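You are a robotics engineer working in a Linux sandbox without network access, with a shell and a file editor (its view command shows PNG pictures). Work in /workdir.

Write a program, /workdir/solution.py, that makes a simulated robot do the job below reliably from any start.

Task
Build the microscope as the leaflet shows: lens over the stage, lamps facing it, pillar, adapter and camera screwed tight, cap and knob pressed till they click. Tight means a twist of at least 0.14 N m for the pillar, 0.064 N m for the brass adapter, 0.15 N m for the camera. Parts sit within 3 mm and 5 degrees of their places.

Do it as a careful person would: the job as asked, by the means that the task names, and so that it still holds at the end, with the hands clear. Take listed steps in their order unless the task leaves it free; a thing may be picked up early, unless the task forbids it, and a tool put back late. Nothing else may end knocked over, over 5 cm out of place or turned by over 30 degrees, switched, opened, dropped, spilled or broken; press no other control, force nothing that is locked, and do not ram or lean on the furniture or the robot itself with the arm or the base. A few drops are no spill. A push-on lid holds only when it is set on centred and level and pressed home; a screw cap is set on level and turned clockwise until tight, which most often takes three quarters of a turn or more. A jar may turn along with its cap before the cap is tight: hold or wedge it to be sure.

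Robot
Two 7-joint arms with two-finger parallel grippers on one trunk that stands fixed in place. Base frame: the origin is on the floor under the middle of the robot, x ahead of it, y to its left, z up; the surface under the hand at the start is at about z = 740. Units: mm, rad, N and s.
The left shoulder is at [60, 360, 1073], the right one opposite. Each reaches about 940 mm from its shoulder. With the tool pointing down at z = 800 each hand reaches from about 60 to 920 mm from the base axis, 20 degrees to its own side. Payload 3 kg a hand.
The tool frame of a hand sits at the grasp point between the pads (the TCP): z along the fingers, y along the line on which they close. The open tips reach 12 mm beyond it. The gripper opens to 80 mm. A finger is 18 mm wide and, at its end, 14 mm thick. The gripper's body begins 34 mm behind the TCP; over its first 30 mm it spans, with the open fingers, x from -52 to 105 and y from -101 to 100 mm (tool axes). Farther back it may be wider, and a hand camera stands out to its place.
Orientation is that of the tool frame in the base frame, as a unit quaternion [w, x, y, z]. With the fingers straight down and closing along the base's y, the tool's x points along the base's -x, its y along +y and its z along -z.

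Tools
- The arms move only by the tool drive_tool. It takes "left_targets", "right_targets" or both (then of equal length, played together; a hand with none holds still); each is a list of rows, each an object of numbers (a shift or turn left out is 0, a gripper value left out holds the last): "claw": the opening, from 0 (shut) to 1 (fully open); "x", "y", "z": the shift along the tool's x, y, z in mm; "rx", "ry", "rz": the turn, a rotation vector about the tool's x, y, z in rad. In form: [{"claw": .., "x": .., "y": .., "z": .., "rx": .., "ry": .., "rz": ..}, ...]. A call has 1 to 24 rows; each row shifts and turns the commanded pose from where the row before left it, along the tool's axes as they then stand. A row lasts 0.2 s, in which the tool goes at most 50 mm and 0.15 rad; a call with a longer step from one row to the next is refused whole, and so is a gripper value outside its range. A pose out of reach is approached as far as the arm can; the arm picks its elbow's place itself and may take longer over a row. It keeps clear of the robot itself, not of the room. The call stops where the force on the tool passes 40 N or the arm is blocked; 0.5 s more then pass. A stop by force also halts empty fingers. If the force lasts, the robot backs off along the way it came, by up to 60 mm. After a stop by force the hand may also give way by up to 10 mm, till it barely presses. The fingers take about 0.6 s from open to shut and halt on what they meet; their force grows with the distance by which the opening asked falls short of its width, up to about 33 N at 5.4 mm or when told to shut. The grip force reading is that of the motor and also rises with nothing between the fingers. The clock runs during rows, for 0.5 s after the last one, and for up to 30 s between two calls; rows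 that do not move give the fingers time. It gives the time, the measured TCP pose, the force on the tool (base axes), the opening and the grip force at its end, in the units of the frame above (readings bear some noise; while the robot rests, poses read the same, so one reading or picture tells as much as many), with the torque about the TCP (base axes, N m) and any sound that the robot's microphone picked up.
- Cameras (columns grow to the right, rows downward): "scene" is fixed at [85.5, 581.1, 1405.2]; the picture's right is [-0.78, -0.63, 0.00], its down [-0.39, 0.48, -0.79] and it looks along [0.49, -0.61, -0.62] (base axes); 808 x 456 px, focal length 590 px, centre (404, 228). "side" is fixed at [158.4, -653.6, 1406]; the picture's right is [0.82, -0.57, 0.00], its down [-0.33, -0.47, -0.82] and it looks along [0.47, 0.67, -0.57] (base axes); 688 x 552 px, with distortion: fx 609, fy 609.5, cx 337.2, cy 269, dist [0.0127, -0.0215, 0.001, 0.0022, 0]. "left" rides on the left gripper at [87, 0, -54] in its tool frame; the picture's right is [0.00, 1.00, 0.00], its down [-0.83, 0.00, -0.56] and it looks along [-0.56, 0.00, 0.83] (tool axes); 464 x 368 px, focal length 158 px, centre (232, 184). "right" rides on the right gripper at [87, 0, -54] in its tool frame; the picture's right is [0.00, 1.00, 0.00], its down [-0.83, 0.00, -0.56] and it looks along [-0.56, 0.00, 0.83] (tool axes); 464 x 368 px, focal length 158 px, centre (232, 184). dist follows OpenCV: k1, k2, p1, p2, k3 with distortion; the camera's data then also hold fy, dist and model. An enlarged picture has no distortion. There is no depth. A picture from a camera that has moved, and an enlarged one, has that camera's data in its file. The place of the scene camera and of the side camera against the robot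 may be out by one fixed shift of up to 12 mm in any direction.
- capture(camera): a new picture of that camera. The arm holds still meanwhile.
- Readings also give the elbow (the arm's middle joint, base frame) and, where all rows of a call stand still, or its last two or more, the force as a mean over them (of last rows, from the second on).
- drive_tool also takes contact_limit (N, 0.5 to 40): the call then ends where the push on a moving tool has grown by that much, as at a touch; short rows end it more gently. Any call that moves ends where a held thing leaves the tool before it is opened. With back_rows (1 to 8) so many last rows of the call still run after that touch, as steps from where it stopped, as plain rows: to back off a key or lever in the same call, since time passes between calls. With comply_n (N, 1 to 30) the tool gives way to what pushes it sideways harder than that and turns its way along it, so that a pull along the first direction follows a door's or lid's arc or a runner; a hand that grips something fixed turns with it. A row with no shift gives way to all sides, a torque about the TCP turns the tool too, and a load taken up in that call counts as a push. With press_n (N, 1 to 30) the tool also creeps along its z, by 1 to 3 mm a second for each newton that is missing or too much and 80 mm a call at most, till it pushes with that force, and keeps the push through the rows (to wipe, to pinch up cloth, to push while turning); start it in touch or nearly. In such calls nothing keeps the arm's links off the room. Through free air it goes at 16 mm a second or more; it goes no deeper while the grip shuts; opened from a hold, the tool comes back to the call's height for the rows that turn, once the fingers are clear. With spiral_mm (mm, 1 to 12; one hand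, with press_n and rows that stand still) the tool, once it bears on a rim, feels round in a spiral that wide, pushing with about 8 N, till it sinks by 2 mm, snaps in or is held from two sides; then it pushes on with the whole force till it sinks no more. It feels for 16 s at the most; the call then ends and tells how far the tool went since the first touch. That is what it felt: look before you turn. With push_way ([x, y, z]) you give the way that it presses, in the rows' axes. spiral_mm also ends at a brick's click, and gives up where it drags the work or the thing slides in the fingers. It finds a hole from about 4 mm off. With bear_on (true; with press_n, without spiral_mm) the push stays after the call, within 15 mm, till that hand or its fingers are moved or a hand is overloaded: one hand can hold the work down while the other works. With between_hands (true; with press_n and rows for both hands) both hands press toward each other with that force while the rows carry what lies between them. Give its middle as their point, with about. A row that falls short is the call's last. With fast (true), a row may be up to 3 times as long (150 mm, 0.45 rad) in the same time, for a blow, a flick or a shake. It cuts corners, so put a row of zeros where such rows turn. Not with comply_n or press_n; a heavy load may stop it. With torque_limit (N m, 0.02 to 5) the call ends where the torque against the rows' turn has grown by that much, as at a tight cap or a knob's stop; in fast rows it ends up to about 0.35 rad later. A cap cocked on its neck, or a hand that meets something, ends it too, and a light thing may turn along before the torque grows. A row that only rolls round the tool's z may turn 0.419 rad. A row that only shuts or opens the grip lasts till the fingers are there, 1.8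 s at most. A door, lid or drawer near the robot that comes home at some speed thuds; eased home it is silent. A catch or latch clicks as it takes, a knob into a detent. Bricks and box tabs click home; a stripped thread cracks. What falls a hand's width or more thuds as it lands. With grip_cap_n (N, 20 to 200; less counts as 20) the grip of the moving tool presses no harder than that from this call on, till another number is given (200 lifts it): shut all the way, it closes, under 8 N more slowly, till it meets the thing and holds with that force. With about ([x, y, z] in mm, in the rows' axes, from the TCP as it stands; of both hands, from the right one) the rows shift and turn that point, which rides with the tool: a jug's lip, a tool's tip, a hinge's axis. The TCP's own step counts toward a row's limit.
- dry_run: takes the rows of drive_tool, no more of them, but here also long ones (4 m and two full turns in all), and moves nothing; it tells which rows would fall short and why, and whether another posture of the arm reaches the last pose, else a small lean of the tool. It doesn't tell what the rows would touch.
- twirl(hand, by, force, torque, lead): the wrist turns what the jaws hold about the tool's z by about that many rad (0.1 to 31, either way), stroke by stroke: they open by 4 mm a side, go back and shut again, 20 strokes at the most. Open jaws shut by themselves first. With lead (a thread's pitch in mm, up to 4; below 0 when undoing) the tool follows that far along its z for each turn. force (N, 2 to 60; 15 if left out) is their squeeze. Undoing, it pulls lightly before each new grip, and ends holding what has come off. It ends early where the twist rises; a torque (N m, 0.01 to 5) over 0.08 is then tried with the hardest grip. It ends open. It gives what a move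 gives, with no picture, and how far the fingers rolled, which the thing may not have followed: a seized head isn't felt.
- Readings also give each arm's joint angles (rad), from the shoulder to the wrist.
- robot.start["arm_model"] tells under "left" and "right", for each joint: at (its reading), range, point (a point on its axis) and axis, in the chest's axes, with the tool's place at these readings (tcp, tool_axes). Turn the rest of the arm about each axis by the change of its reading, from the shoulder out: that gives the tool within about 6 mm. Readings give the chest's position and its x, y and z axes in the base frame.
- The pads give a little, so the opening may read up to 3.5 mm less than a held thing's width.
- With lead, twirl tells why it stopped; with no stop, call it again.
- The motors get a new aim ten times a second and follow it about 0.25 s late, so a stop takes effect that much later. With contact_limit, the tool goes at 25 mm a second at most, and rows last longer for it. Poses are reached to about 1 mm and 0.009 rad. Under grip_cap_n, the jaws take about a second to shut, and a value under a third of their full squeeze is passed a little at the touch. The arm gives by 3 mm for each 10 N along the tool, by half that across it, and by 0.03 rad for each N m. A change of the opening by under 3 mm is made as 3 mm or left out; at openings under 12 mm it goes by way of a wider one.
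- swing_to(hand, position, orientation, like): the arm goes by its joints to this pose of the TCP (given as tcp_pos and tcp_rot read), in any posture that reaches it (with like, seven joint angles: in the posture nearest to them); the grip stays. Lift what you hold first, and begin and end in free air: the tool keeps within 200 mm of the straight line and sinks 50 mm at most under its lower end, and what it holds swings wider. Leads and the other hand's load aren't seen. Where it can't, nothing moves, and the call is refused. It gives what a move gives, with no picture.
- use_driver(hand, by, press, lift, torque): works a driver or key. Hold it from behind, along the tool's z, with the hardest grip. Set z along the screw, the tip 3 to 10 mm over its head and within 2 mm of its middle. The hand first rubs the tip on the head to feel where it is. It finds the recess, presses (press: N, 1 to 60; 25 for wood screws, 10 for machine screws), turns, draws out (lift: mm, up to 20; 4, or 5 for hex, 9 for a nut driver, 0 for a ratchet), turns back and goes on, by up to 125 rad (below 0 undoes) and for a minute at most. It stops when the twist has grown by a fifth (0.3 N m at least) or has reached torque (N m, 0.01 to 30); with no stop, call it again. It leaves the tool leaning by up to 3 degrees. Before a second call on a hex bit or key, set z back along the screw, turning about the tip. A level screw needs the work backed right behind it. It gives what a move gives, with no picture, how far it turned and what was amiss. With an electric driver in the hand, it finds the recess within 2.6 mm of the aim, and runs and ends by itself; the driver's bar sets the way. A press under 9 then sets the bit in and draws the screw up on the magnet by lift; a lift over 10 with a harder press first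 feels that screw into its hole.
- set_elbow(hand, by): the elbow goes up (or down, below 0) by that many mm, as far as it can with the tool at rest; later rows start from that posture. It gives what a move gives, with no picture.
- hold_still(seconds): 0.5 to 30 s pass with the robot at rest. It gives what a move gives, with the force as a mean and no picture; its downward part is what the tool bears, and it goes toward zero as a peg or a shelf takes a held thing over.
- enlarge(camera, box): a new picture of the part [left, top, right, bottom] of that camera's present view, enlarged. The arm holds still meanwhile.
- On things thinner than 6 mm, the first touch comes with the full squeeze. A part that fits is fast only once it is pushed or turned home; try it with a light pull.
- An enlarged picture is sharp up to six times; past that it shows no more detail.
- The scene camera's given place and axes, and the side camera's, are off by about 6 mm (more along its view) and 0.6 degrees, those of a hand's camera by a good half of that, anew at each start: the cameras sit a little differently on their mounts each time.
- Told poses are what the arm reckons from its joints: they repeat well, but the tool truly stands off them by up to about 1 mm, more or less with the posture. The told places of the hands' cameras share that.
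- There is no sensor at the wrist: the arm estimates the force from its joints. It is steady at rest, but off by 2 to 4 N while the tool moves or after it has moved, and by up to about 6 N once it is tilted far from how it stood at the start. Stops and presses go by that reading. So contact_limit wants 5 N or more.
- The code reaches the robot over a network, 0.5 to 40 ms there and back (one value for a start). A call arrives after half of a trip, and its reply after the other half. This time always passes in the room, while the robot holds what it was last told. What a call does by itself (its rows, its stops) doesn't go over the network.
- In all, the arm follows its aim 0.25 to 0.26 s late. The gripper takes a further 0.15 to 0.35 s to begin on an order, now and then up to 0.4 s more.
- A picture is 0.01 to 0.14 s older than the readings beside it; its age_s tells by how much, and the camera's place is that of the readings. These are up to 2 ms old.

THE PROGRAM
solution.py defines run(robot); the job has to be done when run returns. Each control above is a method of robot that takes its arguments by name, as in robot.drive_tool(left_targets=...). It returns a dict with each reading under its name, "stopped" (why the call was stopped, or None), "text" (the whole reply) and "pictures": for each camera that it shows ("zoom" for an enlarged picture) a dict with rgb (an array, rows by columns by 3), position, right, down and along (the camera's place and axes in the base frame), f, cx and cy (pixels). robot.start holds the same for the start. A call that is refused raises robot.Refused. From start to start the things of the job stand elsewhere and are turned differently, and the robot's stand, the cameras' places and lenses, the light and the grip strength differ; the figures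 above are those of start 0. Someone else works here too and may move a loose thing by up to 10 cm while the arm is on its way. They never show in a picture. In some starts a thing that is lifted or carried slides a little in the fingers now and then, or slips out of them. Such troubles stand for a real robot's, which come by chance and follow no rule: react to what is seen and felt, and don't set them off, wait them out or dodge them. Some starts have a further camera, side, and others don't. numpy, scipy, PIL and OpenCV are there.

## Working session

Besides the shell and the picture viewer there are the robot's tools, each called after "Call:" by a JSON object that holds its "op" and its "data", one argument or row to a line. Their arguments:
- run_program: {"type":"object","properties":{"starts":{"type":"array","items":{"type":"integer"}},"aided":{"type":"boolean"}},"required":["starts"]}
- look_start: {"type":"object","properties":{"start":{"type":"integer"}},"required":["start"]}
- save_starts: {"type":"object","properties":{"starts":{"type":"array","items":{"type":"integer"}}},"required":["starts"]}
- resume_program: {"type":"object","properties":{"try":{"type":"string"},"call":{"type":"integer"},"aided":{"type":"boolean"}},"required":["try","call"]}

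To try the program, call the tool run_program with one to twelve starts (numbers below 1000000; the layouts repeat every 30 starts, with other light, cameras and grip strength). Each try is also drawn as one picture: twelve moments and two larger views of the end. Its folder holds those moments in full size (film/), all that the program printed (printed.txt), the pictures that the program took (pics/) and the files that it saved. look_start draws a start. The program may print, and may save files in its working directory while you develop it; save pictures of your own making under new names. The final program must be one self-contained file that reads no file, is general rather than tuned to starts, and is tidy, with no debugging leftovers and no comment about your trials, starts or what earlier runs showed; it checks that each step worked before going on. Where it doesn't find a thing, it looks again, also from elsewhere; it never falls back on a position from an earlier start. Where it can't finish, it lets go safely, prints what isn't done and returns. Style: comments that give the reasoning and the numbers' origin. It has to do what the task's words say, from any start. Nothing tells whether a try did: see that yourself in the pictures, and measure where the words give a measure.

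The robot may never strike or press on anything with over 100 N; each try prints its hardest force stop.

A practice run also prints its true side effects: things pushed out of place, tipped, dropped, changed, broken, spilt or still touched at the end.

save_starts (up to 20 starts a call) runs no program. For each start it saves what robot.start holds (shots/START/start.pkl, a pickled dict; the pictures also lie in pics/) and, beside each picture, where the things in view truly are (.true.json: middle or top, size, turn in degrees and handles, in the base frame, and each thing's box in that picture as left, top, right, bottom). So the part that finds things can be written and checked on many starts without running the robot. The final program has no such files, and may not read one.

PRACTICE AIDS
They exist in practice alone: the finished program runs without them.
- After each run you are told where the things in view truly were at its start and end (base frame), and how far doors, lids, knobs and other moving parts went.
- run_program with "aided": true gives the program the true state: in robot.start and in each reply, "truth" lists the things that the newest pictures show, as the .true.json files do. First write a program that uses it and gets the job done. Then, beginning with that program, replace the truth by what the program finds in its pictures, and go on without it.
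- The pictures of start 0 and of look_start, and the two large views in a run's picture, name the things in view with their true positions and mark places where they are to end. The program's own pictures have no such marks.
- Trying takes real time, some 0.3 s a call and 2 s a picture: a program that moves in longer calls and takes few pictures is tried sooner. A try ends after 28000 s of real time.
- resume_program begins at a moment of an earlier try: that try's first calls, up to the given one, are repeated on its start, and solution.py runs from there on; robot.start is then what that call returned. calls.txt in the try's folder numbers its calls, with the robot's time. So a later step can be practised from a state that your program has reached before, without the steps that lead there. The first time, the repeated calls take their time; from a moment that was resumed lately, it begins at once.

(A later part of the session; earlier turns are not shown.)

```bash
cd /workdir; cat src/k_handle.py src/l_steps.py
```

```text
# ----------------------------------------------------------------------------
# Taking, putting down and handing over
# ----------------------------------------------------------------------------

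TOUCH = 8.0  # N; the force reading is off by up to 4 N while the arm moves
HAND_BREADTH = 125.0  # how far the hand and its camera reach out from the fingers, with room to spare
GIVE = 0.4   # mm by which arm, pads and microscope give for each newton of push


def glance(bench, hand, part, shift, twist):
    """Measure anew, from where the hand stands, a part that may be off by that much. Gives whether it was there."""
    hand.rig.rest()
    view, before = snap(hand, apply(part.pose, part.model.shell), 20), part.pose
    share, _ = fit_edges(part, [view], bench.scenery(), np.repeat([shift, twist], 3), (2 * shift + 1, 2, *FINE))
    if share < 0.8 * SURE:
        part.pose = before
    return share >= 0.8 * SURE


def approach(bench, part, dock):
    """Bring the fingers to the part, after a last look: it may have been moved while the arm was on its way."""
    hand = dock.hand
    hand.back_off()
    hand.grip(dock.opening)
    hand.mishaps.append(dock.at @ dock.grip.tool)  # till it has gone well
    hand.travel(*dock.empty)
    if not glance(bench, hand, part, 1.2, min(0.02, 0.6 / part.model.radius)):
        raise Trouble(f"the {part.name} is not where it was")
    if hand.other.held is part:
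        hand.other.hold = inverse(hand.other.pose) @ part.pose
    tool = part.pose @ dock.grip.tool
    hand.move(shifted(dock.empty[0], (tool - dock.at @ dock.grip.tool)[:3, 3]))
    hand.move(tool, contact_limit=TOUCH)
    if pose_gap(hand.pose, tool)[0] > 3:
        if not hand.other.held:  # another part may have been moved here
            search_bench(bench, but=part)
        raise Trouble(f"the fingers met something on their way to the {part.name}")


def take(bench, part, dock):
    hand, giver = dock.hand, dock.hand.other
    part.pose = dock.at
    if giver.held is part:
        giver.hold = inverse(giver.pose) @ part.pose
    approach(bench, part, dock)
    # The closing pads draw the part to their middle.
    hold = inverse(hand.pose) @ part.pose
    hold[1, 3] -= apply(hold, dock.grip.tool[:3, 3])[1]
    hand.shut_on(dock.grip.width)
    if not -4.5 < hand.width - dock.grip.width < 2:  # the pads give by up to 3.5 mm
        hand.grip(dock.opening)
        raise Trouble(f"the fingers closed on something other than the {part.name}")
    hand.held, hand.hold, hand.dock, giver.held = part, hold, dock, None
    hand.mishaps.pop()


def lift_clear(hand):
    hand.move(shifted(hand.aim, 10 * Z), step=5)
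    hand.move(shifted(hand.aim, (hand.dock.loaded[0][2, 3] - hand.aim[2, 3]) * Z), step=25)


def check_hold(bench, hand):
    """Measure how the part lies in the fingers. Gives whether it has slid so far that the grip is another one.

    Between the pads it is freest to slide along them and to pivot about the closing line."""
    part, tool, dock = hand.held, hand.pose, hand.dock
    model, expected = part.model, part.pose
    lever = part.middle - tool[:3, 3]
    shifts = [np.r_[axis * size, 0, 0, 0] for axis, size in zip(tool[:3, :3].T, (2, 1, 2))]
    turns = [np.r_[np.cross(axis, lever), axis] * size for axis, size in zip(tool[:3, :3].T, (0.02, 0.05, 0.02))]
    spread = np.transpose(shifts + turns)
    hand.rig.rest()
    views = [snap(hand, apply(expected, model.shell), 20)]
    share, _ = fit_edges(part, views, bench.scenery(), spread, (4, 2.5, *FINE))
    if share < SURE + 0.2:
        guesses = [tool @ pose(slide, turn(Y * angle * DEG)) @ hand.hold
                   for angle in range(-72, 73, 8) for slide in (0 * Z, 7 * Z, 7 * X, -7 * X)]
        views.append(snap(hand, apply(expected, model.shell), 20 + 0.5 * model.radius))
        share = bench.best_fit(part, [part.pose] + guesses, views, spread)
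    if share < (0.8 if model.alike_poses(part.pose, expected, 3, 0.06) else 1.05) * SURE:
        part.pose = expected
        raise Trouble(f"it doesn't show how the {part.name} lies in the fingers")
    hand.hold = inverse(tool) @ part.pose
    if model.alike_poses(hand.hold, inverse(dock.grip.tool), 3.5, 0.06):
        return False
    builds = dock.grip.builds and model.twist(hand.hold[:3, :3], dock.grip.tool[:3, :3].T) < 15 * DEG
    dock.grip = Grip(inverse(hand.hold), dock.grip.width, builds=builds)
    return True


def carry(hand, options, preferred=lambda dock: True):
    """Bring the held part over the best of the options for a dock, a preferred one if it is among the first."""
    hand.other.park()
    found, again = itertools.tee(docks(hand, hand.held, options))
    dock = next(filter(preferred, itertools.islice(found, 60)), None) or next(again, None)
    if not dock:
        raise Trouble(f"there is no way to put the {hand.held.name} in its place")
    hand.dock = dock
    hand.mishaps.append(dock.at @ dock.grip.tool)
    hand.travel(*dock.loaded)
    hand.mishaps.pop()
    return dock


def push(hand, axis, force):
    """Press against the axis by position; press_n would leave the robot's aim at a depth that it doesn't tell.
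    The arm bends aside under the push and would shove the foot, so its aim gives way to that, by 0.3 mm a newton."""
    hand.move(hand.aim, linger=2)
    unloaded, start, across = hand.read("mean force"), hand.pose, np.eye(3) - np.outer(axis, axis)
    for _ in range(6):
        felt = hand.read("mean force") - unloaded
        missing, aside = force - felt @ axis, across @ (0.3 * felt - (hand.pose - start)[:3, 3])
        if missing < 3 and np.linalg.norm(aside) < 1.2:
            break
        hand.move(shifted(hand.aim, 0.8 * aside - axis * GIVE * np.clip(missing, 0, 12)), linger=3)


def release_seated(hand, opening):
    """Open the fingers on a part that is on its mate. A lens that is free to rock in its ring as they open may
    kick, which undoes the threads, so the optics are pressed flat on the ring till then."""
    eased, rocks = hand.aim, hand.held and hand.held.model in OPTICS
    if rocks:
        with contextlib.suppress(Bump):
            push(hand, -eased[:3, 2], 1.5 * TOUCH)
    hand.release(opening)
    if rocks:
        hand.move(eased)


def let_go(hand, release=Hand.release):
    hand.move(hand.pose, linger=1)  # aiming at where it stands eases the arm
    release(hand, hand.dock.opening)
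    hand.back_off(-hand.aim[:3, 2])


def put_down(hand, spots):
    """Rest the held part at one of the (pose, cost), if it can be so that it is easy to take up again, and feel for
    the ground. If it has slid in, so that the fingertips would come down first, it is let go a little higher."""
    def handy(dock):
        return any(next(pick_ups(either, part, dock.at, lambda grip: grip.stands or passed and not grip.lengthwise,
                                 steepest=STEEP if passed else STEEPEST), None) for either in (hand, hand.other))

    part, passed = hand.held, hand.held.model is LAMP  # a lamp is turned upright by passing it to the other hand
    dock = carry(hand, [(shifted(at, 6 * high * Z), hand.dock.grip, cost + 2 * high)
                        for at, cost in spots for high in (0, 1)], handy)
    tool = dock.at @ inverse(hand.hold)
    if not hand.move(shifted(tool, 8 * Z), step=5, contact_limit=TOUCH):
        hand.move(shifted(tool, -7 * Z), step=2, contact_limit=0.75 * TOUCH)
    let_go(hand)


def free_spots(bench, part, down=-Z):
    """Places on the bare board for the part with that side down, near and roomy ones first. Each is a list of the
    poses, 30 degrees apart about the upright, in which it is clear of other things."""
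    model, board, step, most = part.model, WORK_BOARD.solids[0], 3, 40
    grid = np.dstack(np.meshgrid(*[np.arange(-half, half, step) for half in board.half[:2]], board.half[2:]))
    grid = apply(board.frame, grid)
    ground = apply(bench.board.pose, grid)
    # Lifted a little, points tell where something is nearer to them than the board is.
    free = np.min([thing.distance(ground + 7 * Z, 10) for thing in bench.rig.known(but=[part])], axis=0) > 6
    gaps = np.minimum(step * cv2.distanceTransform(free.astype(np.uint8), cv2.DIST_L2, 3), most)
    reach, poses, rooms = math.ceil(model.radius / step) + 2, [], []
    for yaw in range(0, 360, 30):
        attitude = turn(Z * yaw * DEG) @ shortest_turn(down, -Z)
        shell = (model.shell - model.middle) @ attitude.T
        outline = cv2.convexHull(np.round(shell[:, :2] / step).astype(np.int32) + reach)
        shadow = cv2.dilate(cv2.fillConvexPoly(np.zeros((2 * reach + 1,) * 2, np.uint8), outline, 1), None)
        rooms.append(cv2.erode(gaps, shadow, borderType=cv2.BORDER_CONSTANT, borderValue=0)[::6, ::6].ravel())
        poses.append(pose(-attitude @ model.middle - shell[:, 2].min() * Z, attitude))
    grid, ground, rooms = grid[::6, ::6].reshape(-1, 3), ground[::6, ::6].reshape(-1, 3), np.transpose(rooms)
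    costs = (np.linalg.norm(ground - part.middle, axis=1) + 6 * (most - rooms.max(1))
             + 100 * ((grid[:, 0] > 60) & (np.abs(grid[:, 1]) < 180)))  # beside the pillar the hand has little room
    return [[bench.board.pose @ shifted(poses[k], grid[i]) for k in np.argsort(-rooms[i], kind="stable")
             if rooms[i, k] > max(2, rooms[i].max() - 12)]
            for i in np.argsort(costs) if rooms[i].max() > 2 and not bench.behind_foot(ground[i])]


def gap_between(thing, model, at):
    return thing.distance(apply(at, model.shell), 2 * HAND_BREADTH).min()


def lay_aside(bench, hand, clear_of=()):
    """Put the held part down in a free place: upright if it stands, else on a side, else as it hangs from fingers
    that point down. It goes a hand's breadth from the things whose way it is in; the tall pillar also from the foot."""
    part, spots = hand.held, []
    sides = [Y, -Y, -X] if part.model is LAMP else [-Z] if part.model is FOCUS_ARM else [-Z, X, -X]
    clear_of = [*clear_of, bench.foot] if part.model is PILLAR else clear_of
    hand.back_off()
    for rank, down in enumerate(sides + [hand.hold[2, :3]]):
        free = [spot for spot in free_spots(bench, part, down)
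                if all(gap_between(thing, part.model, spot[0]) > HAND_BREADTH + 10 for thing in clear_of)]
        for i, spot in enumerate(free[:16] + free[16::8]):
            cost = 1.5 * min(rank, 1) + 3 * (rank == len(sides)) + 0.05 * i
            spots += [(at, cost + hand.rig.random.uniform(0, 0.4)) for at in spot]  # so that a second try differs
    put_down(hand, spots)


def drag_ways(bench, part):
    """Directions all round and along the leaflet, each with a twist; sliding, a part turns easily. A round part on
    its side would roll from under the fingers, unless it goes straight along its axis."""
    axis, along = part.pose[:3, 2], bench.leaflet.pose[:3, 1]
    if part.model.round and abs(axis[2]) < 0.5:
        return [(unit(axis * (sign, sign, 0)), 0) for sign in (1, -1)]
    twists = [0] if part.model.round else [0, 0.6, -0.6]
    return [(way, twist) for twist in twists for way in (along, -along, *circle(12))]


def find_drag(bench, part):
    """A dock for the fingertips on top of a part that lies too close to others to be gripped, and the shortest level
    motion after which it could be. As dragging is rough, the motion goes a little farther."""
    model, at, things = part.model, part.pose, bench.rig.known(but=[part])
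    shell = apply(at, model.shell)
    offs = np.linalg.norm((shell - part.middle)[:, :2], axis=1)
    top = np.append(part.middle[:2], shell[offs < offs.min() + 12, 2].max() + 5)
    presses = [(at, Grip(inverse(at) @ pose(top, tool_axes(yaw * DEG, tilt * DEG)) @ pose(-TIP * Z), 0), abs(tilt) / 5)
               for yaw in range(-90, 91, 15) for tilt in (0, 15, -15, 30)]
    presses = [dock for hand in nearer_hands(bench.rig, top) for dock in docks(hand, part, presses, lift=False)]
    for length, (way, twist) in itertools.product((8, 20, 40, 65, 100, 135, 170, 210, 260), drag_ways(bench, part)):
        def motion(share):
            return pose(top + share * (length + 15) * way, turn(share * twist * Z)) @ pose(-top)

        path = np.array([motion(share) @ at for share in np.linspace(0, 1, 12 + length // 10)])
        room = room_left(model.shell + 3 * at[2, :3], 0.0, path, things)  # lifted, so that the ground doesn't count
        x, y, _ = apply(inverse(bench.table.pose) @ motion(1), top)
        on_table = min(x - TABLE.low[0], TABLE.high[1] - y) > model.radius
        if room.min() < min(room[0], 1.5) - 1.5 or not on_table or not presses or abs(twist) > length / 60:
            continue
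        enough = motion(length / (length + 15)) @ at
        if any(next(pick_ups(hand, part, enough, steepest=STEEP), None) for hand in bench.rig.hands):
            for dock in presses:
                hand, tools = dock.hand, path @ dock.grip.tool
                postures = hand.arm.follow(dock.posture, tools) if hand.room(tools, things, 0).min() > 1 else None
                if postures is not None and hand.arm_room(postures, things).min() > 1:
                    return dock, motion(1)
    return None


def drag(bench, part, dock, motion):
    """The pads grip better than the board does, so a part that they press on slides along with them."""
    hand, dock.opening = dock.hand, 0
    hand.other.park()
    approach(bench, part, dock)
    hand.move(shifted(hand.aim, -10 * Z), step=2, contact_limit=0.75 * TOUCH)
    hand.move(shifted(hand.aim, -GIVE * TOUCH * Z))
    under = inverse(hand.pose) @ part.pose
    hand.move(motion @ hand.aim, step=3, contact_limit=3 * TOUCH)
    hand.aim, part.pose = hand.pose, hand.pose @ under
    hand.back_off()
    hand.grip(FULL_OPENING)


def fits_beside(grip, other):
    """Whether two hands can hold a part with these grips, and open."""
    shapes = [hand_shape(round(g.width + 10)) for g in (grip, other)]
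    between = inverse(grip.tool) @ other.tool
    return all((model.distance(apply(t, points)) - wanted).min() > 3
               for (model, _, _), (_, points, wanted), t in zip(shapes, shapes[::-1], (between, inverse(between))))


def find_meeting(bench, giver, part, grip, other):
    """Docks for both hands at a part in the air. The tools form a V, low over the board in case the part falls."""
    taker, things = giver.other, bench.rig.known(but=[part])
    across = unit(grip.tool[:3, 2] - other.tool[:3, 2])
    down = unit(grip.tool[:3, 2] + other.tool[:3, 2] - 0.01 * np.cross(across, np.cross(across, grip.tool[:3, 0])))
    level = (np.column_stack([giver.sign * X, -giver.sign * Y, -Z]) @ np.array([np.cross(across, down), across, down]))
    options = np.array(list(itertools.product((-70, 10), (-200, -100, 0, 100), (130, 190, 250, 310),
                                              (0, -0.3, 0.3), (0, -0.5, -1.0, 0.4), (0, -0.4, 0.4))))
    places = apply(bench.board.pose, options[:, :3])
    costs = options[:, 2] / 150 + np.abs(places[:, 1]) / 200 + np.abs(options[:, 3:]).sum(1) * 0.6
    order = np.argsort(costs)[:500]
    rotations = Rotation.from_rotvec(options[order, 3:]).as_matrix() @ level
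    ats = np.array(list(map(pose, places[order], rotations))) @ pose(-part.model.middle)
    found = []
    for batch in np.array_split(np.arange(len(ats)), 5):
        for hand, g in ((taker, other), (giver, grip)):
            room = hand.room(ats[batch] @ g.tool, things, g.width + 14, (part.model, inverse(g.tool)))
            batch = batch[room >= FREE_AIR + 3]
            postures = dict(zip(batch, hand.arm.solve(ats[batch] @ g.tool)))
            batch = batch[[bool(postures[i]) for i in batch]]
        for i in batch:
            at = ats[i]
            taking = find_dock(taker, part, at, other, False, giver.body(at @ grip.tool, postures[i][0], grip.width))
            giving = taking and find_dock(giver, part, at, grip, False,
                                          taker.body(at @ other.tool, taking.posture, other.width))
            if giving:
                strain = giver.arm.strain(giving.posture) + taker.arm.strain(taking.posture)
                found.append((costs[order[i]] + strain, giving, taking))
            if len(found) == 6:
                break
        if found:
            return min(found, key=lambda entry: entry[0])[1:]
    return None


def hand_over(bench, giving, taking):
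    giver, part = giving.hand, giving.hand.held
    giver.travel(giving.at @ giving.grip.tool, giving.posture)
    if check_hold(bench, giver):
        raise Trouble(f"the {part.name} has slid in the fingers")
    giver.move(giving.at @ inverse(giver.hold))
    take(bench, part, taking)
    giver.release(giving.opening)
    giver.move(shifted(giver.aim, (giving.empty[0] - giving.at @ giving.grip.tool)[:3, 3]), step=20)
    giver.park()
# ----------------------------------------------------------------------------
# The leaflet's steps
# ----------------------------------------------------------------------------

RIDERS = (FOCUS_ARM, *OPTICS)  # the focus arm swings freely about the pillar, and the optics with it
# Heights over the seat at which these may be left to slide home, where the hand can't go any lower.
SLIDES = {SLEEVE: (0, 10, 20, 30), LAMP: (0, 3, 6), FOCUS_ARM: (0, 49, 52, 55)}
# A part on a thread is turned with that push till the twist has grown by that much, and then on by the finish.
Thread = collections.namedtuple("Thread", "length turns push twist finish")


class Step:
    """A part and its seat in the frame of its mate. Entry is the height over the seat at which the two first meet;
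    click is the force that presses the part home."""

    def __init__(self, part, mate, seat, entry, click=None, thread=None):
        self.part, self.mate, self.offset, self.entry, self.click, self.thread = part, mate, seat, entry, click, thread
        self.free = part.model.round or bool(thread)  # it may sit at any yaw
        # Under this height it can be let go: the focus arm with half its collar on, the others with little to fall.
        self.caught = entry - 25 if part.model is FOCUS_ARM else min(entry - 2, 30)
        self.fast = False  # it has clicked or come tight
        self.turned = 0.0  # how far it has been screwed on

    @property
    def seat(self):
        return self.mate.pose @ self.offset

    def seat_near(self, at):
        """The seat, turned to the yaw of the given pose if that is free."""
        seat = self.seat
        return pose(seat[:3, 3], shortest_turn(at[:3, 2], seat[:3, 2]) @ at[:3, :3]) if self.free else seat

    def likely(self):
        """The poses in which the part may be found on its mate."""
        places = [(0, yaw) for yaw in ([0] if self.part.model.round else range(-45, 46, 9))]
        if self.part.model is FOCUS_ARM:  # it may stick anywhere on its way down
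            places += itertools.product(range(8, 89, 8), (0, -8, 8))
        return [self.seat @ pose(height * Z, turn(Z * yaw * DEG)) for height, yaw in places]

    def places(self, grip):
        """Options for docks at the seat. On the focus arm the pads close across the arm, so that they centre it."""
        model, seat = self.part.model, self.seat
        yaws = range(0, 360, 15) if self.free else [0]
        if self.free and model in RIDERS:
            yaws = 90 - heading(grip.tool[:3, 1]) / DEG + np.array([0, 180])
        return [(seat @ pose(height * Z, turn(Z * yaw * DEG)), grip, 0.4 * i)
                for yaw in yaws for i, height in enumerate(SLIDES.get(model, [0])) if grip.builds]

    def misfit(self):
        """How the part lies to its seat: off the axis, above it, and the angle. The focus arm's swing is left out."""
        model, seat = self.part.model, self.seat
        off = max((inverse(seat) @ twin for twin in twins(model, self.part.pose)), key=lambda t: t[2, 2])
        angle = angle_between(off[:3, 2], Z) if self.free or model is FOCUS_ARM else pose_gap(np.eye(4), off)[1]
        shift = apply(off, model.middle * Z) - model.middle * Z
        return math.hypot(shift[0], shift[1]), shift[2], angle

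    def engaged(self):
        """Whether the part is on its mate, if perhaps not home."""
        aside, above, angle = self.misfit()
        return aside < 3 + self.part.model.radius * angle / 2 and -4 < above < self.caught and angle < 8 * DEG


def leaflet_steps(bench):
    """The leaflet's order. The seats follow from the parts' sizes, the threads' turns from their length and pitch.

    The lens turns in its ring unless it is pushed down, by 0.011 N m for each newton: 27 N hold it against
    0.3 N m, twice what the camera needs, and beyond that it slips, which spares the threads. So do the pads on the
    pillar, at about 0.4 N m. The finish makes up for the 10 degrees by which the arm overruns a stop (0.25 s at
    0.7 rad/s) and then turns back; on the optics also for the 25 degrees over which their threads come tight."""
    foot, part = bench.foot, {p.name: p for p in bench.parts}
    lamps = sorted((p for p in bench.parts if p.model is LAMP), key=lambda p: 0 if p.pose is None else -p.middle[1])
    pillar, fine = part["pillar"], Thread(2, 3, 27, 0.18, 40 * DEG)
    return [Step(part["disc"], foot, pose(-4.7 * Z), 4.7),
            *[Step(lamp, foot, pose((0, side * SOCKET_Y, 1.5), turn(-side * 90 * DEG * Z)), 13.5)
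              for lamp, side in zip(lamps, (1, -1))],
            Step(part["knob"], foot, pose((*SHAFT, 2)), 9, click=18),
            Step(pillar, foot, pose((PILLAR_X, 0, 4)), 11.6, thread=Thread(6, 4, 12, 0.3, 18 * DEG)),
            Step(part["sleeve"], pillar, np.eye(4), 178),
            Step(part["focus arm"], pillar, pose(70 * Z), 108),
            Step(part["cap"], pillar, pose(170 * Z), 8, click=20),
            Step(part["lens"], part["focus arm"], pose((-PILLAR_X, 0, RING_TOP - 55)), 55),
            Step(part["adapter"], part["lens"], pose(67 * Z), 6, thread=fine),
            Step(part["camera"], part["adapter"], pose(30 * Z), 6, thread=fine)]
```

```bash
cd /workdir; cat src/m_fetch.py src/n_insert.py
```

```text
# ----------------------------------------------------------------------------
# Getting a part into a grip from which it can be built in
# ----------------------------------------------------------------------------

def pick_up(bench, part, dock):
    dock.hand.other.park()
    take(bench, part, dock)
    lift_clear(dock.hand)
    check_hold(bench, dock.hand)
    return dock.hand


def with_either_hand(bench, part, way):
    """The first plan that the way gives for a hand, the nearer hand first."""
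    return next(filter(None, map(way, nearer_hands(bench.rig, part.middle))), None)


def any_pick_up(bench, part):
    return with_either_hand(bench, part, lambda hand: next(pick_ups(hand, part, part.pose, steepest=60 * DEG), None))


def neighbours(bench, part):
    """The loose parts within a hand's breadth of it, the nearest first."""
    gaps = {other: gap_between(part, other.model, other.pose) for other in bench.loose(but=[part])}
    return sorted((other for other, gap in gaps.items() if gap < HAND_BREADTH), key=gaps.get)


def in_the_way(bench, part):
    """The neighbours without any one of which the part could be picked up."""
    for other in neighbours(bench, part):
        other.astray = True
        freed, other.astray = any_pick_up(bench, part), False
        if freed:
            yield other


def remove_one(bench, part, others):
    """Lay the first of the others that can be picked up well away from the part. Gives whether there was one."""
    for other in others:
        locate(bench, other)
        if dock := any_pick_up(bench, other):
            lay_aside(bench, pick_up(bench, other, dock), clear_of=[part])
            return True
    return False


def make_room(bench, part):
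    """Lift the part to a freer place; else a neighbour that is in the way; else drag the part; else at least thin
    out its neighbours. Gives whether there was anything to do."""
    if dock := any_pick_up(bench, part):
        lay_aside(bench, pick_up(bench, part, dock))
    elif not remove_one(bench, part, in_the_way(bench, part)):
        if plan := find_drag(bench, part):
            drag(bench, part, *plan)
        else:
            return remove_one(bench, part, neighbours(bench, part))
    return True


def clear_behind_foot(bench):
    """Move the parts that the pillar would shut in, the larger ones first while there is most room for them."""
    for part in sorted(bench.parts, key=lambda p: -p.model.radius):
        if part in bench.fixed or part.model is PILLAR:
            continue
        if part.pose is None or bench.behind_foot(part.middle):
            locate(bench, part)
            if bench.behind_foot(part.middle) and make_room(bench, part):
                locate(bench, part)


def fetch(bench, step):
    """Take the part with a grip from which it can be built in: at once if it lies well, else after standing it
    upright on the board, else by passing it to the other hand, if need be after making room for one of these.
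    Gives the hand that has it."""
    part, model = step.part, step.part.model

    @functools.lru_cache(maxsize=None)
    def builds(hand, grip):
        return grip.builds and any(find_dock(hand, part, at, grip) for at, _, _ in step.places(grip)
                                   if (at @ grip.tool)[2, 2] < -math.cos(STEEPEST))

    def at_once(hand, at):
        return next(pick_ups(hand, part, at, functools.partial(builds, hand)), None)

    def by_standing(hand):
        def handy(spot):  # those of its poses from which either hand can go on
            good = [at for at in spot[:1 if model.round else None] if at_once(hand, at) or at_once(hand.other, at)]
            return spot if good and model.round else good

        spots = filter(None, map(handy, free_spots(bench, part)[:40]))
        picks = pick_ups(hand, part, part.pose, lambda grip: grip.stands)
        picks = list({dock.grip: dock for dock in list(itertools.islice(picks, 8))[::-1]}.values())[::-1]
        for spot in itertools.islice(spots, 8 if picks else 0):
            for dock in picks:
                if next(docks(hand, part, [(at, dock.grip, 0) for at in spot]), None):
                    return dock, [(at, 0) for at in spot]

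    @functools.lru_cache(maxsize=None)
    def partners(hand, tilt, grip):
        """The best grips for the other hand to take over with, tilted that far at most."""
        if grip.lengthwise:
            return []
        spins = [pose(rotation=turn(Z * yaw * DEG)) for yaw in (range(0, 360, 90) if step.free else [0])]
        owns = sorted((own for own in grips(model) if own.builds and abs(own.tilt) <= tilt),
                      key=lambda own: own.cost + abs(own.tilt) / 60)
        found = ((spin, own) for own in owns for spin in spins
                 if fits_beside(grip, Grip(spin @ own.tool, own.width)) and builds(hand.other, own))
        return list(itertools.islice(found, 3))

    def by_passing(tilt, hand):
        picks = pick_ups(hand, part, part.pose, functools.partial(partners, hand, tilt), steepest=STEEP)
        for dock in itertools.islice(picks, 5):
            for spin, own in partners(hand, tilt, dock.grip):
                if meeting := find_meeting(bench, hand, part, dock.grip, Grip(spin @ own.tool, own.width)):
                    meeting[1].at, meeting[1].grip = meeting[1].at @ spin, own
                    return dock, meeting

    first, seat = functools.partial(with_either_hand, bench, part), Thing("seat", model, step.seat)
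    for _ in range(6):
        builds.cache_clear()  # things have moved since the last round
        partners.cache_clear()
        if not first(lambda hand: any(builds(hand, grip) for grip in grips(model))):
            if not remove_one(bench, seat, neighbours(bench, seat)):
                break
        elif dock := first(lambda hand: at_once(hand, part.pose)):
            return pick_up(bench, part, dock)
        elif model is not LAMP and (plan := first(by_standing)):  # a lamp would have to balance on its plug
            put_down(pick_up(bench, part, plan[0]), plan[1])
        elif plan := first(functools.partial(by_passing, 0)) or first(functools.partial(by_passing, 90)):
            hand = pick_up(bench, part, plan[0])
            hand_over(bench, *plan[1])
            return hand.other
        elif not make_room(bench, part):
            break
        locate(bench, part)
    raise no_way(bench, part)


def no_way(bench, part):
    """With nothing else left, the ways that have failed get another chance."""
    for hand in bench.rig.hands:
        hand.mishaps.clear()
    return Trouble(f"there is no way to take the {part.name}")


def regrip(bench, step):
    """Take a part that is on its mate already, to press or turn it home; if it can be, with a grip that gets there."""
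    part = step.part
    for anyhow, hand in itertools.product((False, True), nearer_hands(bench.rig, part.middle)):
        for dock in pick_ups(hand, part, part.pose, lambda grip: grip.builds, lift=False):
            if anyhow or find_dock(hand, part, step.seat_near(dock.at), dock.grip, lift=False):
                hand.other.park()
                take(bench, part, dock)
                return hand
    raise no_way(bench, part)
# ----------------------------------------------------------------------------
# Putting a part in, pressing it and screwing it tight
# ----------------------------------------------------------------------------

HOVER = 14.0  # how far over its mate a part is held while both are measured
SHORT = 20 * DEG  # a stroke that ends sooner has met the twist at once


def seat_in_sight(bench, hand, step):
    """The seat as the hand's camera shows it. One view of a small part serves for this moment only."""
    mate, known = step.mate, step.mate.pose
    bench.refit(mate, [snap(hand, apply(step.seat, circle(8) * 15 + step.entry * Z), 35)])
    seat = step.seat_near(step.part.pose)
    if mate is not bench.foot:
        mate.pose = known
    return seat


def insert(bench, hand, step):
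    """Line the held part up over its mate by sight, and lower it by feel."""
    part, over = step.part, pose((step.entry + HOVER) * Z)
    for _ in range(5):
        dock = carry(hand, step.places(hand.dock.grip))
        if check_hold(bench, hand):
            continue
        depth = step.thread.length if step.thread else (inverse(step.seat) @ dock.at)[2, 3]
        hand.move(step.seat_near(dock.at) @ over @ inverse(hand.hold))
        if step.thread:  # begin with a long stroke, so that the thread has caught before the fingers open
            hand.follow(arc(hand, part.pose, stroke_ends(hand, dock.at)[1]))
        for _ in range(3):
            if slid := check_hold(bench, hand):
                break
            seat = seat_in_sight(bench, hand, step)
            error, _ = pose_gap(part.pose, seat @ over)
            hand.move(seat @ over @ inverse(hand.hold))
            if error < 3:
                break
        if not slid and lower(hand, step, seat, depth):
            return
        hand.back_off()
    raise Trouble(f"the {part.name} does not go in")


def lower(hand, step, seat, depth):
    """Lower the part till it is that high over its seat, or till it clicks. Where it bears on a rim, feel for the
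    hole. Gives whether it got there."""
    axis, clicks = seat[:3, 2], hand.rig.clicks

    def there():
        step.fast |= bool(step.click) and hand.rig.clicks > clicks
        off = (inverse(seat) @ step.part.pose)[:3, 3]
        return step.fast if step.click else -3 < off[2] - depth < 2 and math.hypot(off[0], off[1]) < 5

    for force in (step.click or TOUCH) + np.array([0, 5, 0]):
        # Aim a little too deep, so that the touch ends the move, unless the fingers would meet something there.
        drop = (inverse(seat) @ hand.aim @ hand.hold)[2, 3] - depth + (0 if step.part.model in SLIDES else 2.5)
        hand.move(shifted(hand.aim, -axis * drop), step=4, contact_limit=TOUCH)
        if there():
            break
        if not hand.drive([{}] * 3, hand.pose, press_n=float(force), spiral_mm=4,
                          push_way=(-axis @ hand.aim[:3, :3]).tolist()):
            # With no stop the robot goes on aiming as deep as it pressed.
            hand.move(shifted(hand.aim, axis * GIVE * force), linger=2)
            hand.aim = hand.pose
        if there():
            break
    return there()


def arc(hand, frame, angle, advance=0.0):
    """The tool's path as it turns about a frame's z (anticlockwise) and sinks along it."""
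    count = max(1, math.ceil(abs(angle) / ROW_TURN))
    return [frame @ pose(-Z * advance * share, turn(Z * angle * share)) @ inverse(frame) @ hand.aim
            for share in np.arange(1, count + 1) / count]


def turning_opening(hand):
    """The camera's corners need the full opening to pass between the fingers."""
    return hand.dock.grip.width + 10 if hand.held.model.round else FULL_OPENING


def stroke_ends(hand, at):
    """How far the hand is to turn about the part's axis, clockwise (below 0) and back. On the focus arm the pads
    have to open and shut more across the arm than along it, or they would send it swinging."""
    things, grip, model, ends = hand.rig.known(but=[hand.held]), hand.dock.grip, hand.held.model, []
    low, high = hand.arm.low[6] + 0.1, hand.arm.high[6] - 0.1  # of the wrist's roll
    facing = wrap(heading((at @ grip.tool)[:3, 1]) - math.pi / 2, math.pi) if model in RIDERS else 0
    for way in (-1, 1):
        span = (45 if model in RIDERS else 90) * DEG - way * facing
        angles, q = way * np.linspace(0, max(span, 0), 10), hand.posture
        tools = [at @ pose(rotation=turn(Z * angle)) @ grip.tool for angle in angles]
        room = np.minimum(*[hand.room(tools, things, width) for width in (turning_opening(hand), grip.width)])
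        ends.append(0.0)
        for angle, tool, gap in zip(angles, tools, room):
            q = hand.arm.follow(q, [tool]) if gap > 3 else None
            if q is None or hand.arm_room(q, things)[0] < 5 or not low < q[0, 6] < high:
                break
            q, ends[-1] = q[0], angle
    return ends


def screw(bench, hand, step):
    """Turn the part on in light strokes till the thread's turns are done, and then tight in short, firm ones.

    The torque is only estimated from the joints, so a stroke may stop without cause or miss the twist, and the signs
    are counted. Three early stops show the thread's end as well as the number of turns does, and two more, from firm
    strokes, that it has seated. After a stop the robot turns back a little, which eases the thread again; so the
    last strokes have no limit but the slip of the pads, or of the lens in its ring."""
    part, thread = step.part, step.thread
    frame = pose(part.pose[:3, 3], step.seat_near(part.pose)[:3, :3])
    axis, whole = frame[:3, 2], thread.turns * 2 * math.pi
    low, high = stroke_ends(hand, frame)
    if high - low < 2 * SHORT:
        raise Trouble(f"there is no room to turn the {part.name}")
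    held, yaw, most = inverse(frame) @ hand.pose, 0.0, max(step.turned, whole) + whole
    signs, owed, force = 0, thread.finish, thread.push
    while owed > 0:
        if step.turned > most:
            raise Trouble(f"the {part.name} does not come tight")
        if yaw - low < SHORT:
            frame, yaw = grip_anew(bench, hand, frame, yaw, low, high)
            held = hand.dock.grip.tool
        signs = max(signs, 3 * (step.turned > whole + 0.5))
        firm, last = signs >= 3, signs >= 5
        stroke = min(yaw - low, owed + 3 * DEG if last else 2 * SHORT if firm else math.pi)
        try:
            if firm:
                push(hand, axis, force)
            else:
                hand.move(shifted(hand.aim, -axis * GIVE * 5))
            pivot = pose((hand.aim @ inverse(held))[:3, 3], frame[:3, :3])  # the arm's bend doesn't turn along
            stop = hand.follow(arc(hand, pivot, -stroke, thread.length * stroke / whole),
                               **{} if last else {"torque_limit": thread.twist if firm else 0.3})
        except Bump:  # the push and the jolt of a stroke have added up to the robot's limit, and it has backed off
            stop, owed, force = None, thread.finish, max(force - 1, 0.85 * thread.push)
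        now = inverse(frame) @ hand.pose @ inverse(held)
        done = wrap(yaw - heading(now[:3, 0]) - 2) + 2
        if stop is not None and last:
            owed -= done
        elif stop is not None:
            signs = signs + (firm or done < SHORT) if stop else max(signs - 1, 0)
        if step.turned < whole:
            frame = shifted(frame, -axis * thread.length * done / whole)
        yaw, step.turned = yaw - done, step.turned + max(done, 0.05)
        with contextlib.suppress(Bump):  # unloaded and back on the axis, but no higher than the pads have slid down
            hand.move(frame @ pose(min(now[2, 3], 0) * Z, turn(Z * yaw)) @ held, linger=1)
    step.fast = True


def grip_anew(bench, hand, frame, yaw, low, high):
    """Let go at that yaw about the frame's z, turn back and take hold again. Gives the new frame and yaw.

    Once let go, a part on the focus arm may swing aside and spin, and the open fingers would sweep it away. So the
    hand goes over it first, and brings it back afterward. Along the arm, only the whole foot can have shifted."""
    part, grip, drift = hand.held, hand.dock.grip, np.zeros(3)
    release_seated(hand, turning_opening(hand))
    if part.model in RIDERS:
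        sight_rider(bench, hand, part)
        drift = frame[:3, :2] @ apply(inverse(frame), part.middle)[:2]
        drift *= np.linalg.norm(drift) > 1.5  # less is within the error of one view
    faces = heading((inverse(frame) @ part.pose)[:3, 0])
    start = high if part.model.round else low + SHORT + (faces - low - SHORT) % (math.pi / 2)
    there, turned = shifted(frame, drift), pose(rotation=turn(Z * start)) @ grip.tool
    if drift.any():
        hand.move(shifted(hand.aim, drift))
    hand.follow(arc(hand, there, start - yaw))
    hand.move(there @ turned)
    hand.shut_on(grip.width)
    if not -4.5 < hand.width - grip.width < 3:
        raise Trouble(f"the fingers missed the {part.name}")
    hand.held, hand.hold = part, inverse(grip.tool)
    if drift.any():
        along = bench.foot.pose[:3, 0]
        frame = shifted(frame, along * (drift @ along))
        hand.move(frame @ turned, step=2)
    return frame, start


def sight_rider(bench, hand, part):
    """Measure a part on the focus arm between the open fingers; the lamps stop it within 15 mm to either side."""
    hand.rig.rest()
    model, before, spread = part.model, part.pose, (2.5, 2.5, 1.5, 0.02, 0.02, 0.06)
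    views = [snap(hand, apply(before, model.shell), 25)]
    if fit_edges(part, views, bench.scenery(), spread, (6, 2, *FINE))[0] < SURE + 0.15:
        guesses = [model.changed(before, np.r_[bench.foot.pose[:3, 1] * aside, before[:3, 2] * yaw * DEG])
                   for aside in range(-15, 16, 5) for yaw in ([0] if model.round else range(-45, 45, 15))]
        if bench.best_fit(part, [part.pose] + guesses, views, spread) < 0.8 * SURE:
            part.pose = before
            raise Trouble(f"the {part.name} has swung out of the fingers")
```

```bash
cd /workdir; cat src/o_run.py; sed -n 130,281p src/b_solids.py
```

```text
# ----------------------------------------------------------------------------
# The job
# ----------------------------------------------------------------------------

def swing_of(bench):
    """The angle about the pillar by which the focus arm's ring is off the stage."""
    ring = apply(inverse(bench.foot.pose) @ bench.focus_arm.pose, (-PILLAR_X, 0, RING_TOP))
    return math.atan2(-ring[1], PILLAR_X - ring[0])


def carry_riders(bench, motion):
    """Follow a motion of the focus arm with all that is built on it."""
    for rider in {*bench.fixed, bench.focus_arm}:
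        if rider.model in RIDERS:
            rider.pose = motion @ rider.pose


def hang_focus_arm(bench, swing):
    """Follow the focus arm to its place at that swing. A measured tilt is too rough to turn a thread about, so it
    takes the one that the play of its collar gives it: 1.1 mm over the collar's height of 33.5 mm."""
    collar = bench.foot.pose @ pose((PILLAR_X, 0, 74), turn(Z * swing))
    carry_riders(bench, collar @ pose((0.55, 0, 0.6), turn(-Y * 1.1 / 33.5)) @ inverse(bench.focus_arm.pose))


def centre_lens(bench, hand):
    """Swing the focus arm over the stage by the part that is still in the fingers."""
    pivot, angle = bench.focus_arm.pose[:3, 3], swing_of(bench)
    if abs(angle) * PILLAR_X > 0.6:
        motion = pose(pivot, turn(-angle * Z)) @ pose(-pivot)
        carry_riders(bench, motion)
        hand.move(motion @ hand.pose, step=2, linger=2)


def measure_swing(bench, hand):
    """Find how far the focus arm has swung. The lamps stop the lens at about ten degrees; only if the arm isn't
    within that is it sought all round, in wider pictures, and then measured again."""
    arm = bench.focus_arm
    for border, reach in ((18, 15), (90, 96), (18, 15)):
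        views, foot_views = close_ups(hand, arm, border, also=bench.foot)
        bench.refit(bench.foot, foot_views)
        before = arm.pose
        guesses = [before @ pose(rotation=turn(Z * angle * DEG)) for angle in range(-reach, reach + 1, 3)]
        share = bench.best_fit(arm, guesses, views, (1.5, 1.5, 1, 0.015, 0.015, 0.02))
        swing, arm.pose = swing_of(bench), before
        if share > SURE:
            hang_focus_arm(bench, swing)
            if reach == 15:
                return
    raise Trouble("the focus arm is not on the pillar as it should be")


def survey(bench, hand):
    """After trouble, the foot may have been shoved and the focus arm swung."""
    bench.refit(bench.foot, close_ups(hand, bench.foot, 40), shoves=(7, 15, 24, 34, 45))
    if bench.focus_arm in bench.fixed:
        measure_swing(bench, hand)


def fault(bench, step, attempt):
    """What is amiss with a step, if anything. The task allows 3 mm and 5 degrees. Each part that goes on the focus arm
    swings it a little, so it is centred closely only with the last, at first to half of what is allowed."""
    part, (aside, above, angle) = step.part, step.misfit()
    if aside > 2.5 or abs(above) > 2.5 or angle > 4.5 * DEG:
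        return f"the {part.name} is not in its place"
    if (step.click or step.thread) and not step.fast:
        return f"the {part.name} is not fast"
    allowed = 5 if part.model is not CAMERA else 1.4 if attempt < 3 else 2.2
    if part.model in RIDERS and abs(swing_of(bench)) * PILLAR_X > allowed:
        return "the lens is not over the stage"
    return None


def inspect(bench, hand, step, attempt):
    """Look at the part on its mate from two sides."""
    part, model = step.part, step.part.model
    if model in RIDERS:
        measure_swing(bench, hand)
    if pose_gap(part.pose, step.seat_near(part.pose))[0] > 6 and model is not FOCUS_ARM:  # it has slid or swung there
        part.pose = step.seat_near(part.pose)
    views, mate_views = close_ups(hand, part, also=step.mate)
    bench.refit(step.mate, mate_views)
    if bench.best_fit(part, [part.pose, step.seat_near(part.pose)], views,
                      np.repeat([2, min(0.05, 2 / model.radius)], 3)) < SURE:
        raise Trouble(f"the {part.name} does not show in its place")
    aside, above, angle = step.misfit()
    print(f"The {part.name} is {aside:.1f} mm aside, {above:.1f} mm above and {angle / DEG:.1f} degrees off its seat.")
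    if amiss := fault(bench, step, attempt):
        raise Trouble(amiss)
    if model.round:  # its yaw doesn't show, and its tilt is known better from its seat
        part.pose = pose(part.middle, step.seat[:3, :3]) @ pose(-model.middle)
    elif model is FOCUS_ARM:
        hang_focus_arm(bench, swing_of(bench))


def fit_part(bench, step):
    """Put the part in, or go on with it where it is on its mate already. Gives the hand that did it."""
    part, again = step.part, step.engaged()
    if again:
        if step.thread:  # a thread holds it straight
            part.pose = pose(part.middle, step.seat_near(part.pose)[:3, :3]) @ pose(-part.model.middle)
        hand = regrip(bench, step)
    else:
        step.fast, step.turned, hand = False, 0.0, fetch(bench, step)
        insert(bench, hand, step)
    try:
        if step.thread and not step.fast:
            screw(bench, hand, step)
        elif again and not step.fast and not lower(hand, step, step.seat_near(part.pose), 0):
            raise Trouble(f"the {part.name} does not go home")
        if part.model in RIDERS:
            with contextlib.suppress(Bump):  # the inspection will tell what has come of it
                centre_lens(bench, hand)
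    finally:
        let_go(hand, release_seated)
    if part.model in SLIDES:
        part.pose = step.seat_near(part.pose)
    return hand


def build_in(bench, step, attempt):
    """Do a step and check it. One that was done before is only checked."""
    part, hand = step.part, nearer_hands(bench.rig, step.seat[:3, 3])[0]
    if part in bench.fixed:
        bench.fixed.remove(part)
    else:
        if attempt:
            survey(bench, hand)
        part.likely = step.likely()
        locate(bench, part)
        if fault(bench, step, attempt):
            hand = fit_part(bench, step)
    inspect(bench, hand, step, attempt)
    part.margin = 1.0
    bench.fixed.append(part)
    for either in bench.rig.hands:
        either.mishaps.clear()


def tighten_again(bench, part):
    """Jolts from screwing the optics may ease the pillar's thread, so it gets one more stroke, of half the angle over
    which it seats. The cap would only spin, so the pillar is taken aslant, midway between focus arm and cap."""
    seated, stroke = part.pose, 12 * DEG
    aslant = [Grip(pose(138 * Z, tool_axes(0, -tilt * DEG)), 25) for tilt in (60, 68, 75)]
    options = [(seated @ pose(rotation=turn(Z * yaw * DEG)), grip, 0) for yaw in range(0, 360, 5) for grip in aslant]
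    found = [dock for hand in nearer_hands(bench.rig, part.middle) for dock in docks(hand, part, options, lift=False)
             if find_dock(hand, part, dock.at @ pose(rotation=turn(-Z * stroke)), dock.grip, lift=False)]
    if not found:
        raise no_way(bench, part)
    # A way in from the side is preferred, as from above the hand's camera sees little but the cap.
    dock = max(found, key=lambda dock: math.dist(dock.empty[0][:2, 3], part.middle[:2]) > 25)
    dock.hand.other.park()
    try:
        take(bench, part, dock)
        dock.hand.follow(arc(dock.hand, pose(part.middle, seated[:3, :3]), -stroke))
    finally:
        if dock.hand.held:
            let_go(dock.hand)
        part.pose = seated


def free_hands(bench, steps):
    """After trouble: leave a part that is on its mate there, and put any other down; at last just where it is."""
    for hand, step in itertools.product(bench.rig.hands, steps):
        if hand.held is step.part and step.mate in bench.fixed and step.engaged():
            let_go(hand, release_seated)
        for _ in range(3):
            if hand.held is step.part:
                with contextlib.suppress(Trouble):
                    lay_aside(bench, hand)
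        if hand.held is step.part:
            hand.move(shifted(hand.aim, (TABLE_HEIGHT - hand.aim[2, 3]) * Z), step=5, contact_limit=TOUCH)
            let_go(hand)


def persist(bench, steps, work, tries=9):
    """Try the work, with empty hands, till it goes without trouble. Gives whether it did."""
    for attempt in range(tries):
        try:
            free_hands(bench, steps)
            work(attempt)
            return True
        except Trouble as trouble:
            print(f"Trouble: {trouble}.")
    return False


def build(bench, steps):
    """All steps in their order, up to the first that can't be done. The focus arm follows the pillar's last stroke,
    and the lamps only stand in their sockets, where a swinging lens may hit them; so these get a second look."""
    lamps, pillar, camera = ([step for step in steps if step.part.model is model] for model in (LAMP, PILLAR, CAMERA))
    for step in steps:
        if step in pillar:
            persist(bench, steps, lambda _: clear_behind_foot(bench))
        if not persist(bench, steps, functools.partial(build_in, bench, step)):
            return
    if not persist(bench, steps, lambda _: tighten_again(bench, pillar[0].part), tries=3):
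        print("Not done: the pillar was screwed tight, but it could not be tried once more at the end.")
    for step in camera + lamps + camera:
        persist(bench, steps, functools.partial(build_in, bench, step))


def run(robot):
    bench = Bench(Rig(robot))
    if not persist(bench, [], functools.partial(explore, bench)):
        print("Not done: the kit was not found, and nothing was built.")
        return
    steps = leaflet_steps(bench)
    build(bench, steps)
    persist(bench, steps, lambda _: [hand.park() for hand in bench.rig.hands])
    left = [step.part.name for step in steps if step.part not in bench.fixed]
    print(f"Not done: {', '.join(left)}." if left else "The microscope is built.")
        for k in range(3):
            if k == 2 and self.corner:
                continue
            i, j = (k + 1) % 3, (k + 2) % 3
            length = self.half[k] - max(self.fillet, self.corner)
            along = midpoints(-1, 1, step / max(1, round(length)))[:, None] * length * axes[k]
            for a in (axes[i], -axes[i]):
                for b in (axes[j], -axes[j]):
                    rows.append(edge_rows(along + (a + b) * self.half, axes[k], a, b, self.fillet))
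        if self.hole:
            for out in (X, Y, -X, -Y):
                along = midpoints(-0.8, 0.8, 0.4)[:, None] * self.hole * np.cross(Z, out)
                rows.append(edge_rows(along + out * self.hole + self.half[2] * Z, np.cross(Z, out), -out, Z, 0.0))
        return np.vstack(rows)

    def entry(self, origin, ray):
        half = self.half - SKIN - 0.3 * self.fillet
        t0, t1 = slab(origin.T, ray.T, -half[:, None], half[:, None])
        t0, t1 = functools.reduce(np.maximum, t0, 0.0), functools.reduce(np.minimum, t1, 1.0)
        return np.where(t1 > t0, t0, np.inf)

    def distance(self, p):
        d = np.abs(p) - self.half
        outside = np.maximum(d, 0)
        return np.sqrt(np.einsum("...i,...i", outside, outside)) + np.minimum(greatest(d), 0)

    def surface(self, step):
        patches, axes = [], np.eye(3)
        for k in range(3):
            i, j = (k + 1) % 3, (k + 2) % 3
            grid = (midpoints(-self.half[i], self.half[i], step)[:, None, None] * axes[i]
                    + midpoints(-self.half[j], self.half[j], step)[None, :, None] * axes[j]).reshape(-1, 3)
            area = 4 * self.half[i] * self.half[j] / len(grid)
            for face in (axes[k], -axes[k]):
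                patches.append((grid + face * self.half, np.tile(face, (len(grid), 1)), area, self.colour))
        return patches

    def shell(self, step):
        """Points on the surface, the edges and corners among them."""
        grid = np.stack(np.meshgrid(*[ticks(-h, h, step) for h in self.half]), -1).reshape(-1, 3)
        return grid[self.distance(grid) > -1e-6]


class Model:
    """A rigid body made of solids. Marks are circles (centre, diameter) on its top or, at z = 0, its underside."""

    def __init__(self, solids, marks=(), round_=False, alike=()):
        self.solids, self.marks, self.round = solids, marks, round_
        self.alike = [np.eye(3), *alike]  # turns about its middle after which it looks the same
        size = max(float(np.ptp(s.shell(100.0), axis=0).max()) for s in solids)
        self.shell = np.vstack([apply(s.frame, s.shell(max(6.0, size / 25))) for s in solids])
        self.low, self.high = self.shell.min(0), self.shell.max(0)
        self.middle = (self.low + self.high) / 2
        self.radius = float(np.linalg.norm(self.shell - self.middle, axis=1).max())

    def distance(self, points):
        return np.min([s.distance(apply(s.back, points)) for s in self.solids], axis=0)

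    def hides(self, points, eye):
        return np.isfinite(self.entries(points, eye - points - HOUSING * unit(eye - points))).any(0)

    def entries(self, origins, rays):
        return np.array([s.entry(apply(s.back, origins), rays @ s.frame[:3, :3]) for s in self.solids])

    def twist(self, a, b):
        """The angle between two attitudes, as far as it shows."""
        if self.round:
            return min(angle_between(a[:, 2], b @ same[:, 2]) for same in self.alike)
        return math.acos(min(1.0, max(np.trace(a.T @ b @ same) - 1 for same in self.alike) / 2 + 1e-9))

    def alike_poses(self, a, b, shift=2.0, angle=0.1):
        return (np.linalg.norm(apply(a, self.middle) - apply(b, self.middle)) < shift
                and self.twist(a[:3, :3], b[:3, :3]) < angle)

    def changed(self, at, change):
        """The pose after three shifts and three turns about the middle, in the base's axes."""
        middle = apply(at, self.middle)
        return pose(middle + change[:3], turn(change[3:6])) @ shifted(at, -middle)

    def samples(self):
        """Some 200 patches of the outer surface: points, normals, areas and colours."""
        step = math.sqrt(sum(len(p) * a for s in self.solids for p, _, a, _ in s.surface(self.radius)) / 220)
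        patches = [(apply(s.frame, p), n @ s.frame[:3, :3].T, np.full(len(p), a), np.full(len(p), c))
                   for s in self.solids for p, n, a, c in s.surface(step)]
        columns = [np.concatenate(column) for column in zip(*patches)]
        outer = self.distance(columns[0] + 0.3 * columns[1]) > 0.1
        return [column[outer] for column in columns]

    def edges(self, eye, step):
        """Edge samples for an eye: points, tangents, which of them show, and which are outline."""
        rows = []
        for s in self.solids:
            e = s.edges(apply(s.back, eye), step)
            e[:, :12] = (e[:, :12].reshape(-1, 3) @ s.frame[:3, :3].T).reshape(-1, 12)
            e[:, :3] += s.frame[:3, 3]
            rows.append(e)
        for centre, diameter in self.marks:
            out = circle(max(12, round(math.pi * round(diameter) / step)))
            face = Z if centre[2] else -Z
            rows.append(edge_rows(out * diameter / 2 + centre, np.cross(Z, out), face, face, 0.0))
        e = np.vstack(rows)
        point, tangent, a, b, fillet = e[:, :3], e[:, 3:6], e[:, 6:9], e[:, 9:12], e[:, 12]
        sight = unit(eye - point)
        faces_a, faces_b = (a * sight).sum(1) > 0, (b * sight).sum(1) > 0
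        outline = faces_a != faces_b
        across = unit(np.cross(tangent, sight))
        across *= np.sign((across * (a + b)).sum(1))[:, None]
        point = point + fillet[:, None] * np.where(outline[:, None], across, unit(a + b))
        # Inside the outline a rounded edge is only a soft shade and can't be measured.
        shows = (outline | (faces_a & (fillet < 0.7))) & ~self.hides(point, eye)
        return point, tangent, shows, outline


class Thing:
    """A model at a pose in the base frame; the pose is None while it is not known."""

    def __init__(self, name, model, at=None, margin=0.0):
        self.name, self.model, self.pose, self.margin = name, model, at, margin
        self.astray = False  # it is known not to be at that pose any more
        self.likely = []     # poses off the ground into which it may have dropped

    @property
    def middle(self):
        return apply(self.pose, self.model.middle)

    def distance(self, points, horizon):
        """Distance of each point less the thing's margin; exact only up to the horizon."""
        local = apply(inverse(self.pose), points)
        out = greatest(np.maximum(self.model.low - local, local - self.model.high))
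        near = out < horizon
        if near.any():
            out[near] = self.model.distance(local[near])
        return out - self.margin


def overlap(a, b):
    """How deep two things reach into each other."""
    return max(-p.distance(apply(q.pose, q.model.shell), 0).min() - p.margin for p, q in ((a, b), (b, a)))


def hidden(points, eye, things):
    """Which points are out of the eye's sight behind any of the things."""
    out = np.zeros(len(points), bool)
    ray = points - eye
    for thing in things:
        share = np.clip(ray @ (thing.middle - eye) / (ray * ray).sum(1), 0, 1)
        near = ~out & (np.linalg.norm(eye + share[:, None] * ray - thing.middle, axis=1) < thing.model.radius + 1)
        if near.any():
            back = inverse(thing.pose)
            out[near] = thing.model.hides(apply(back, points[near]), apply(back, eye))
    return out
```

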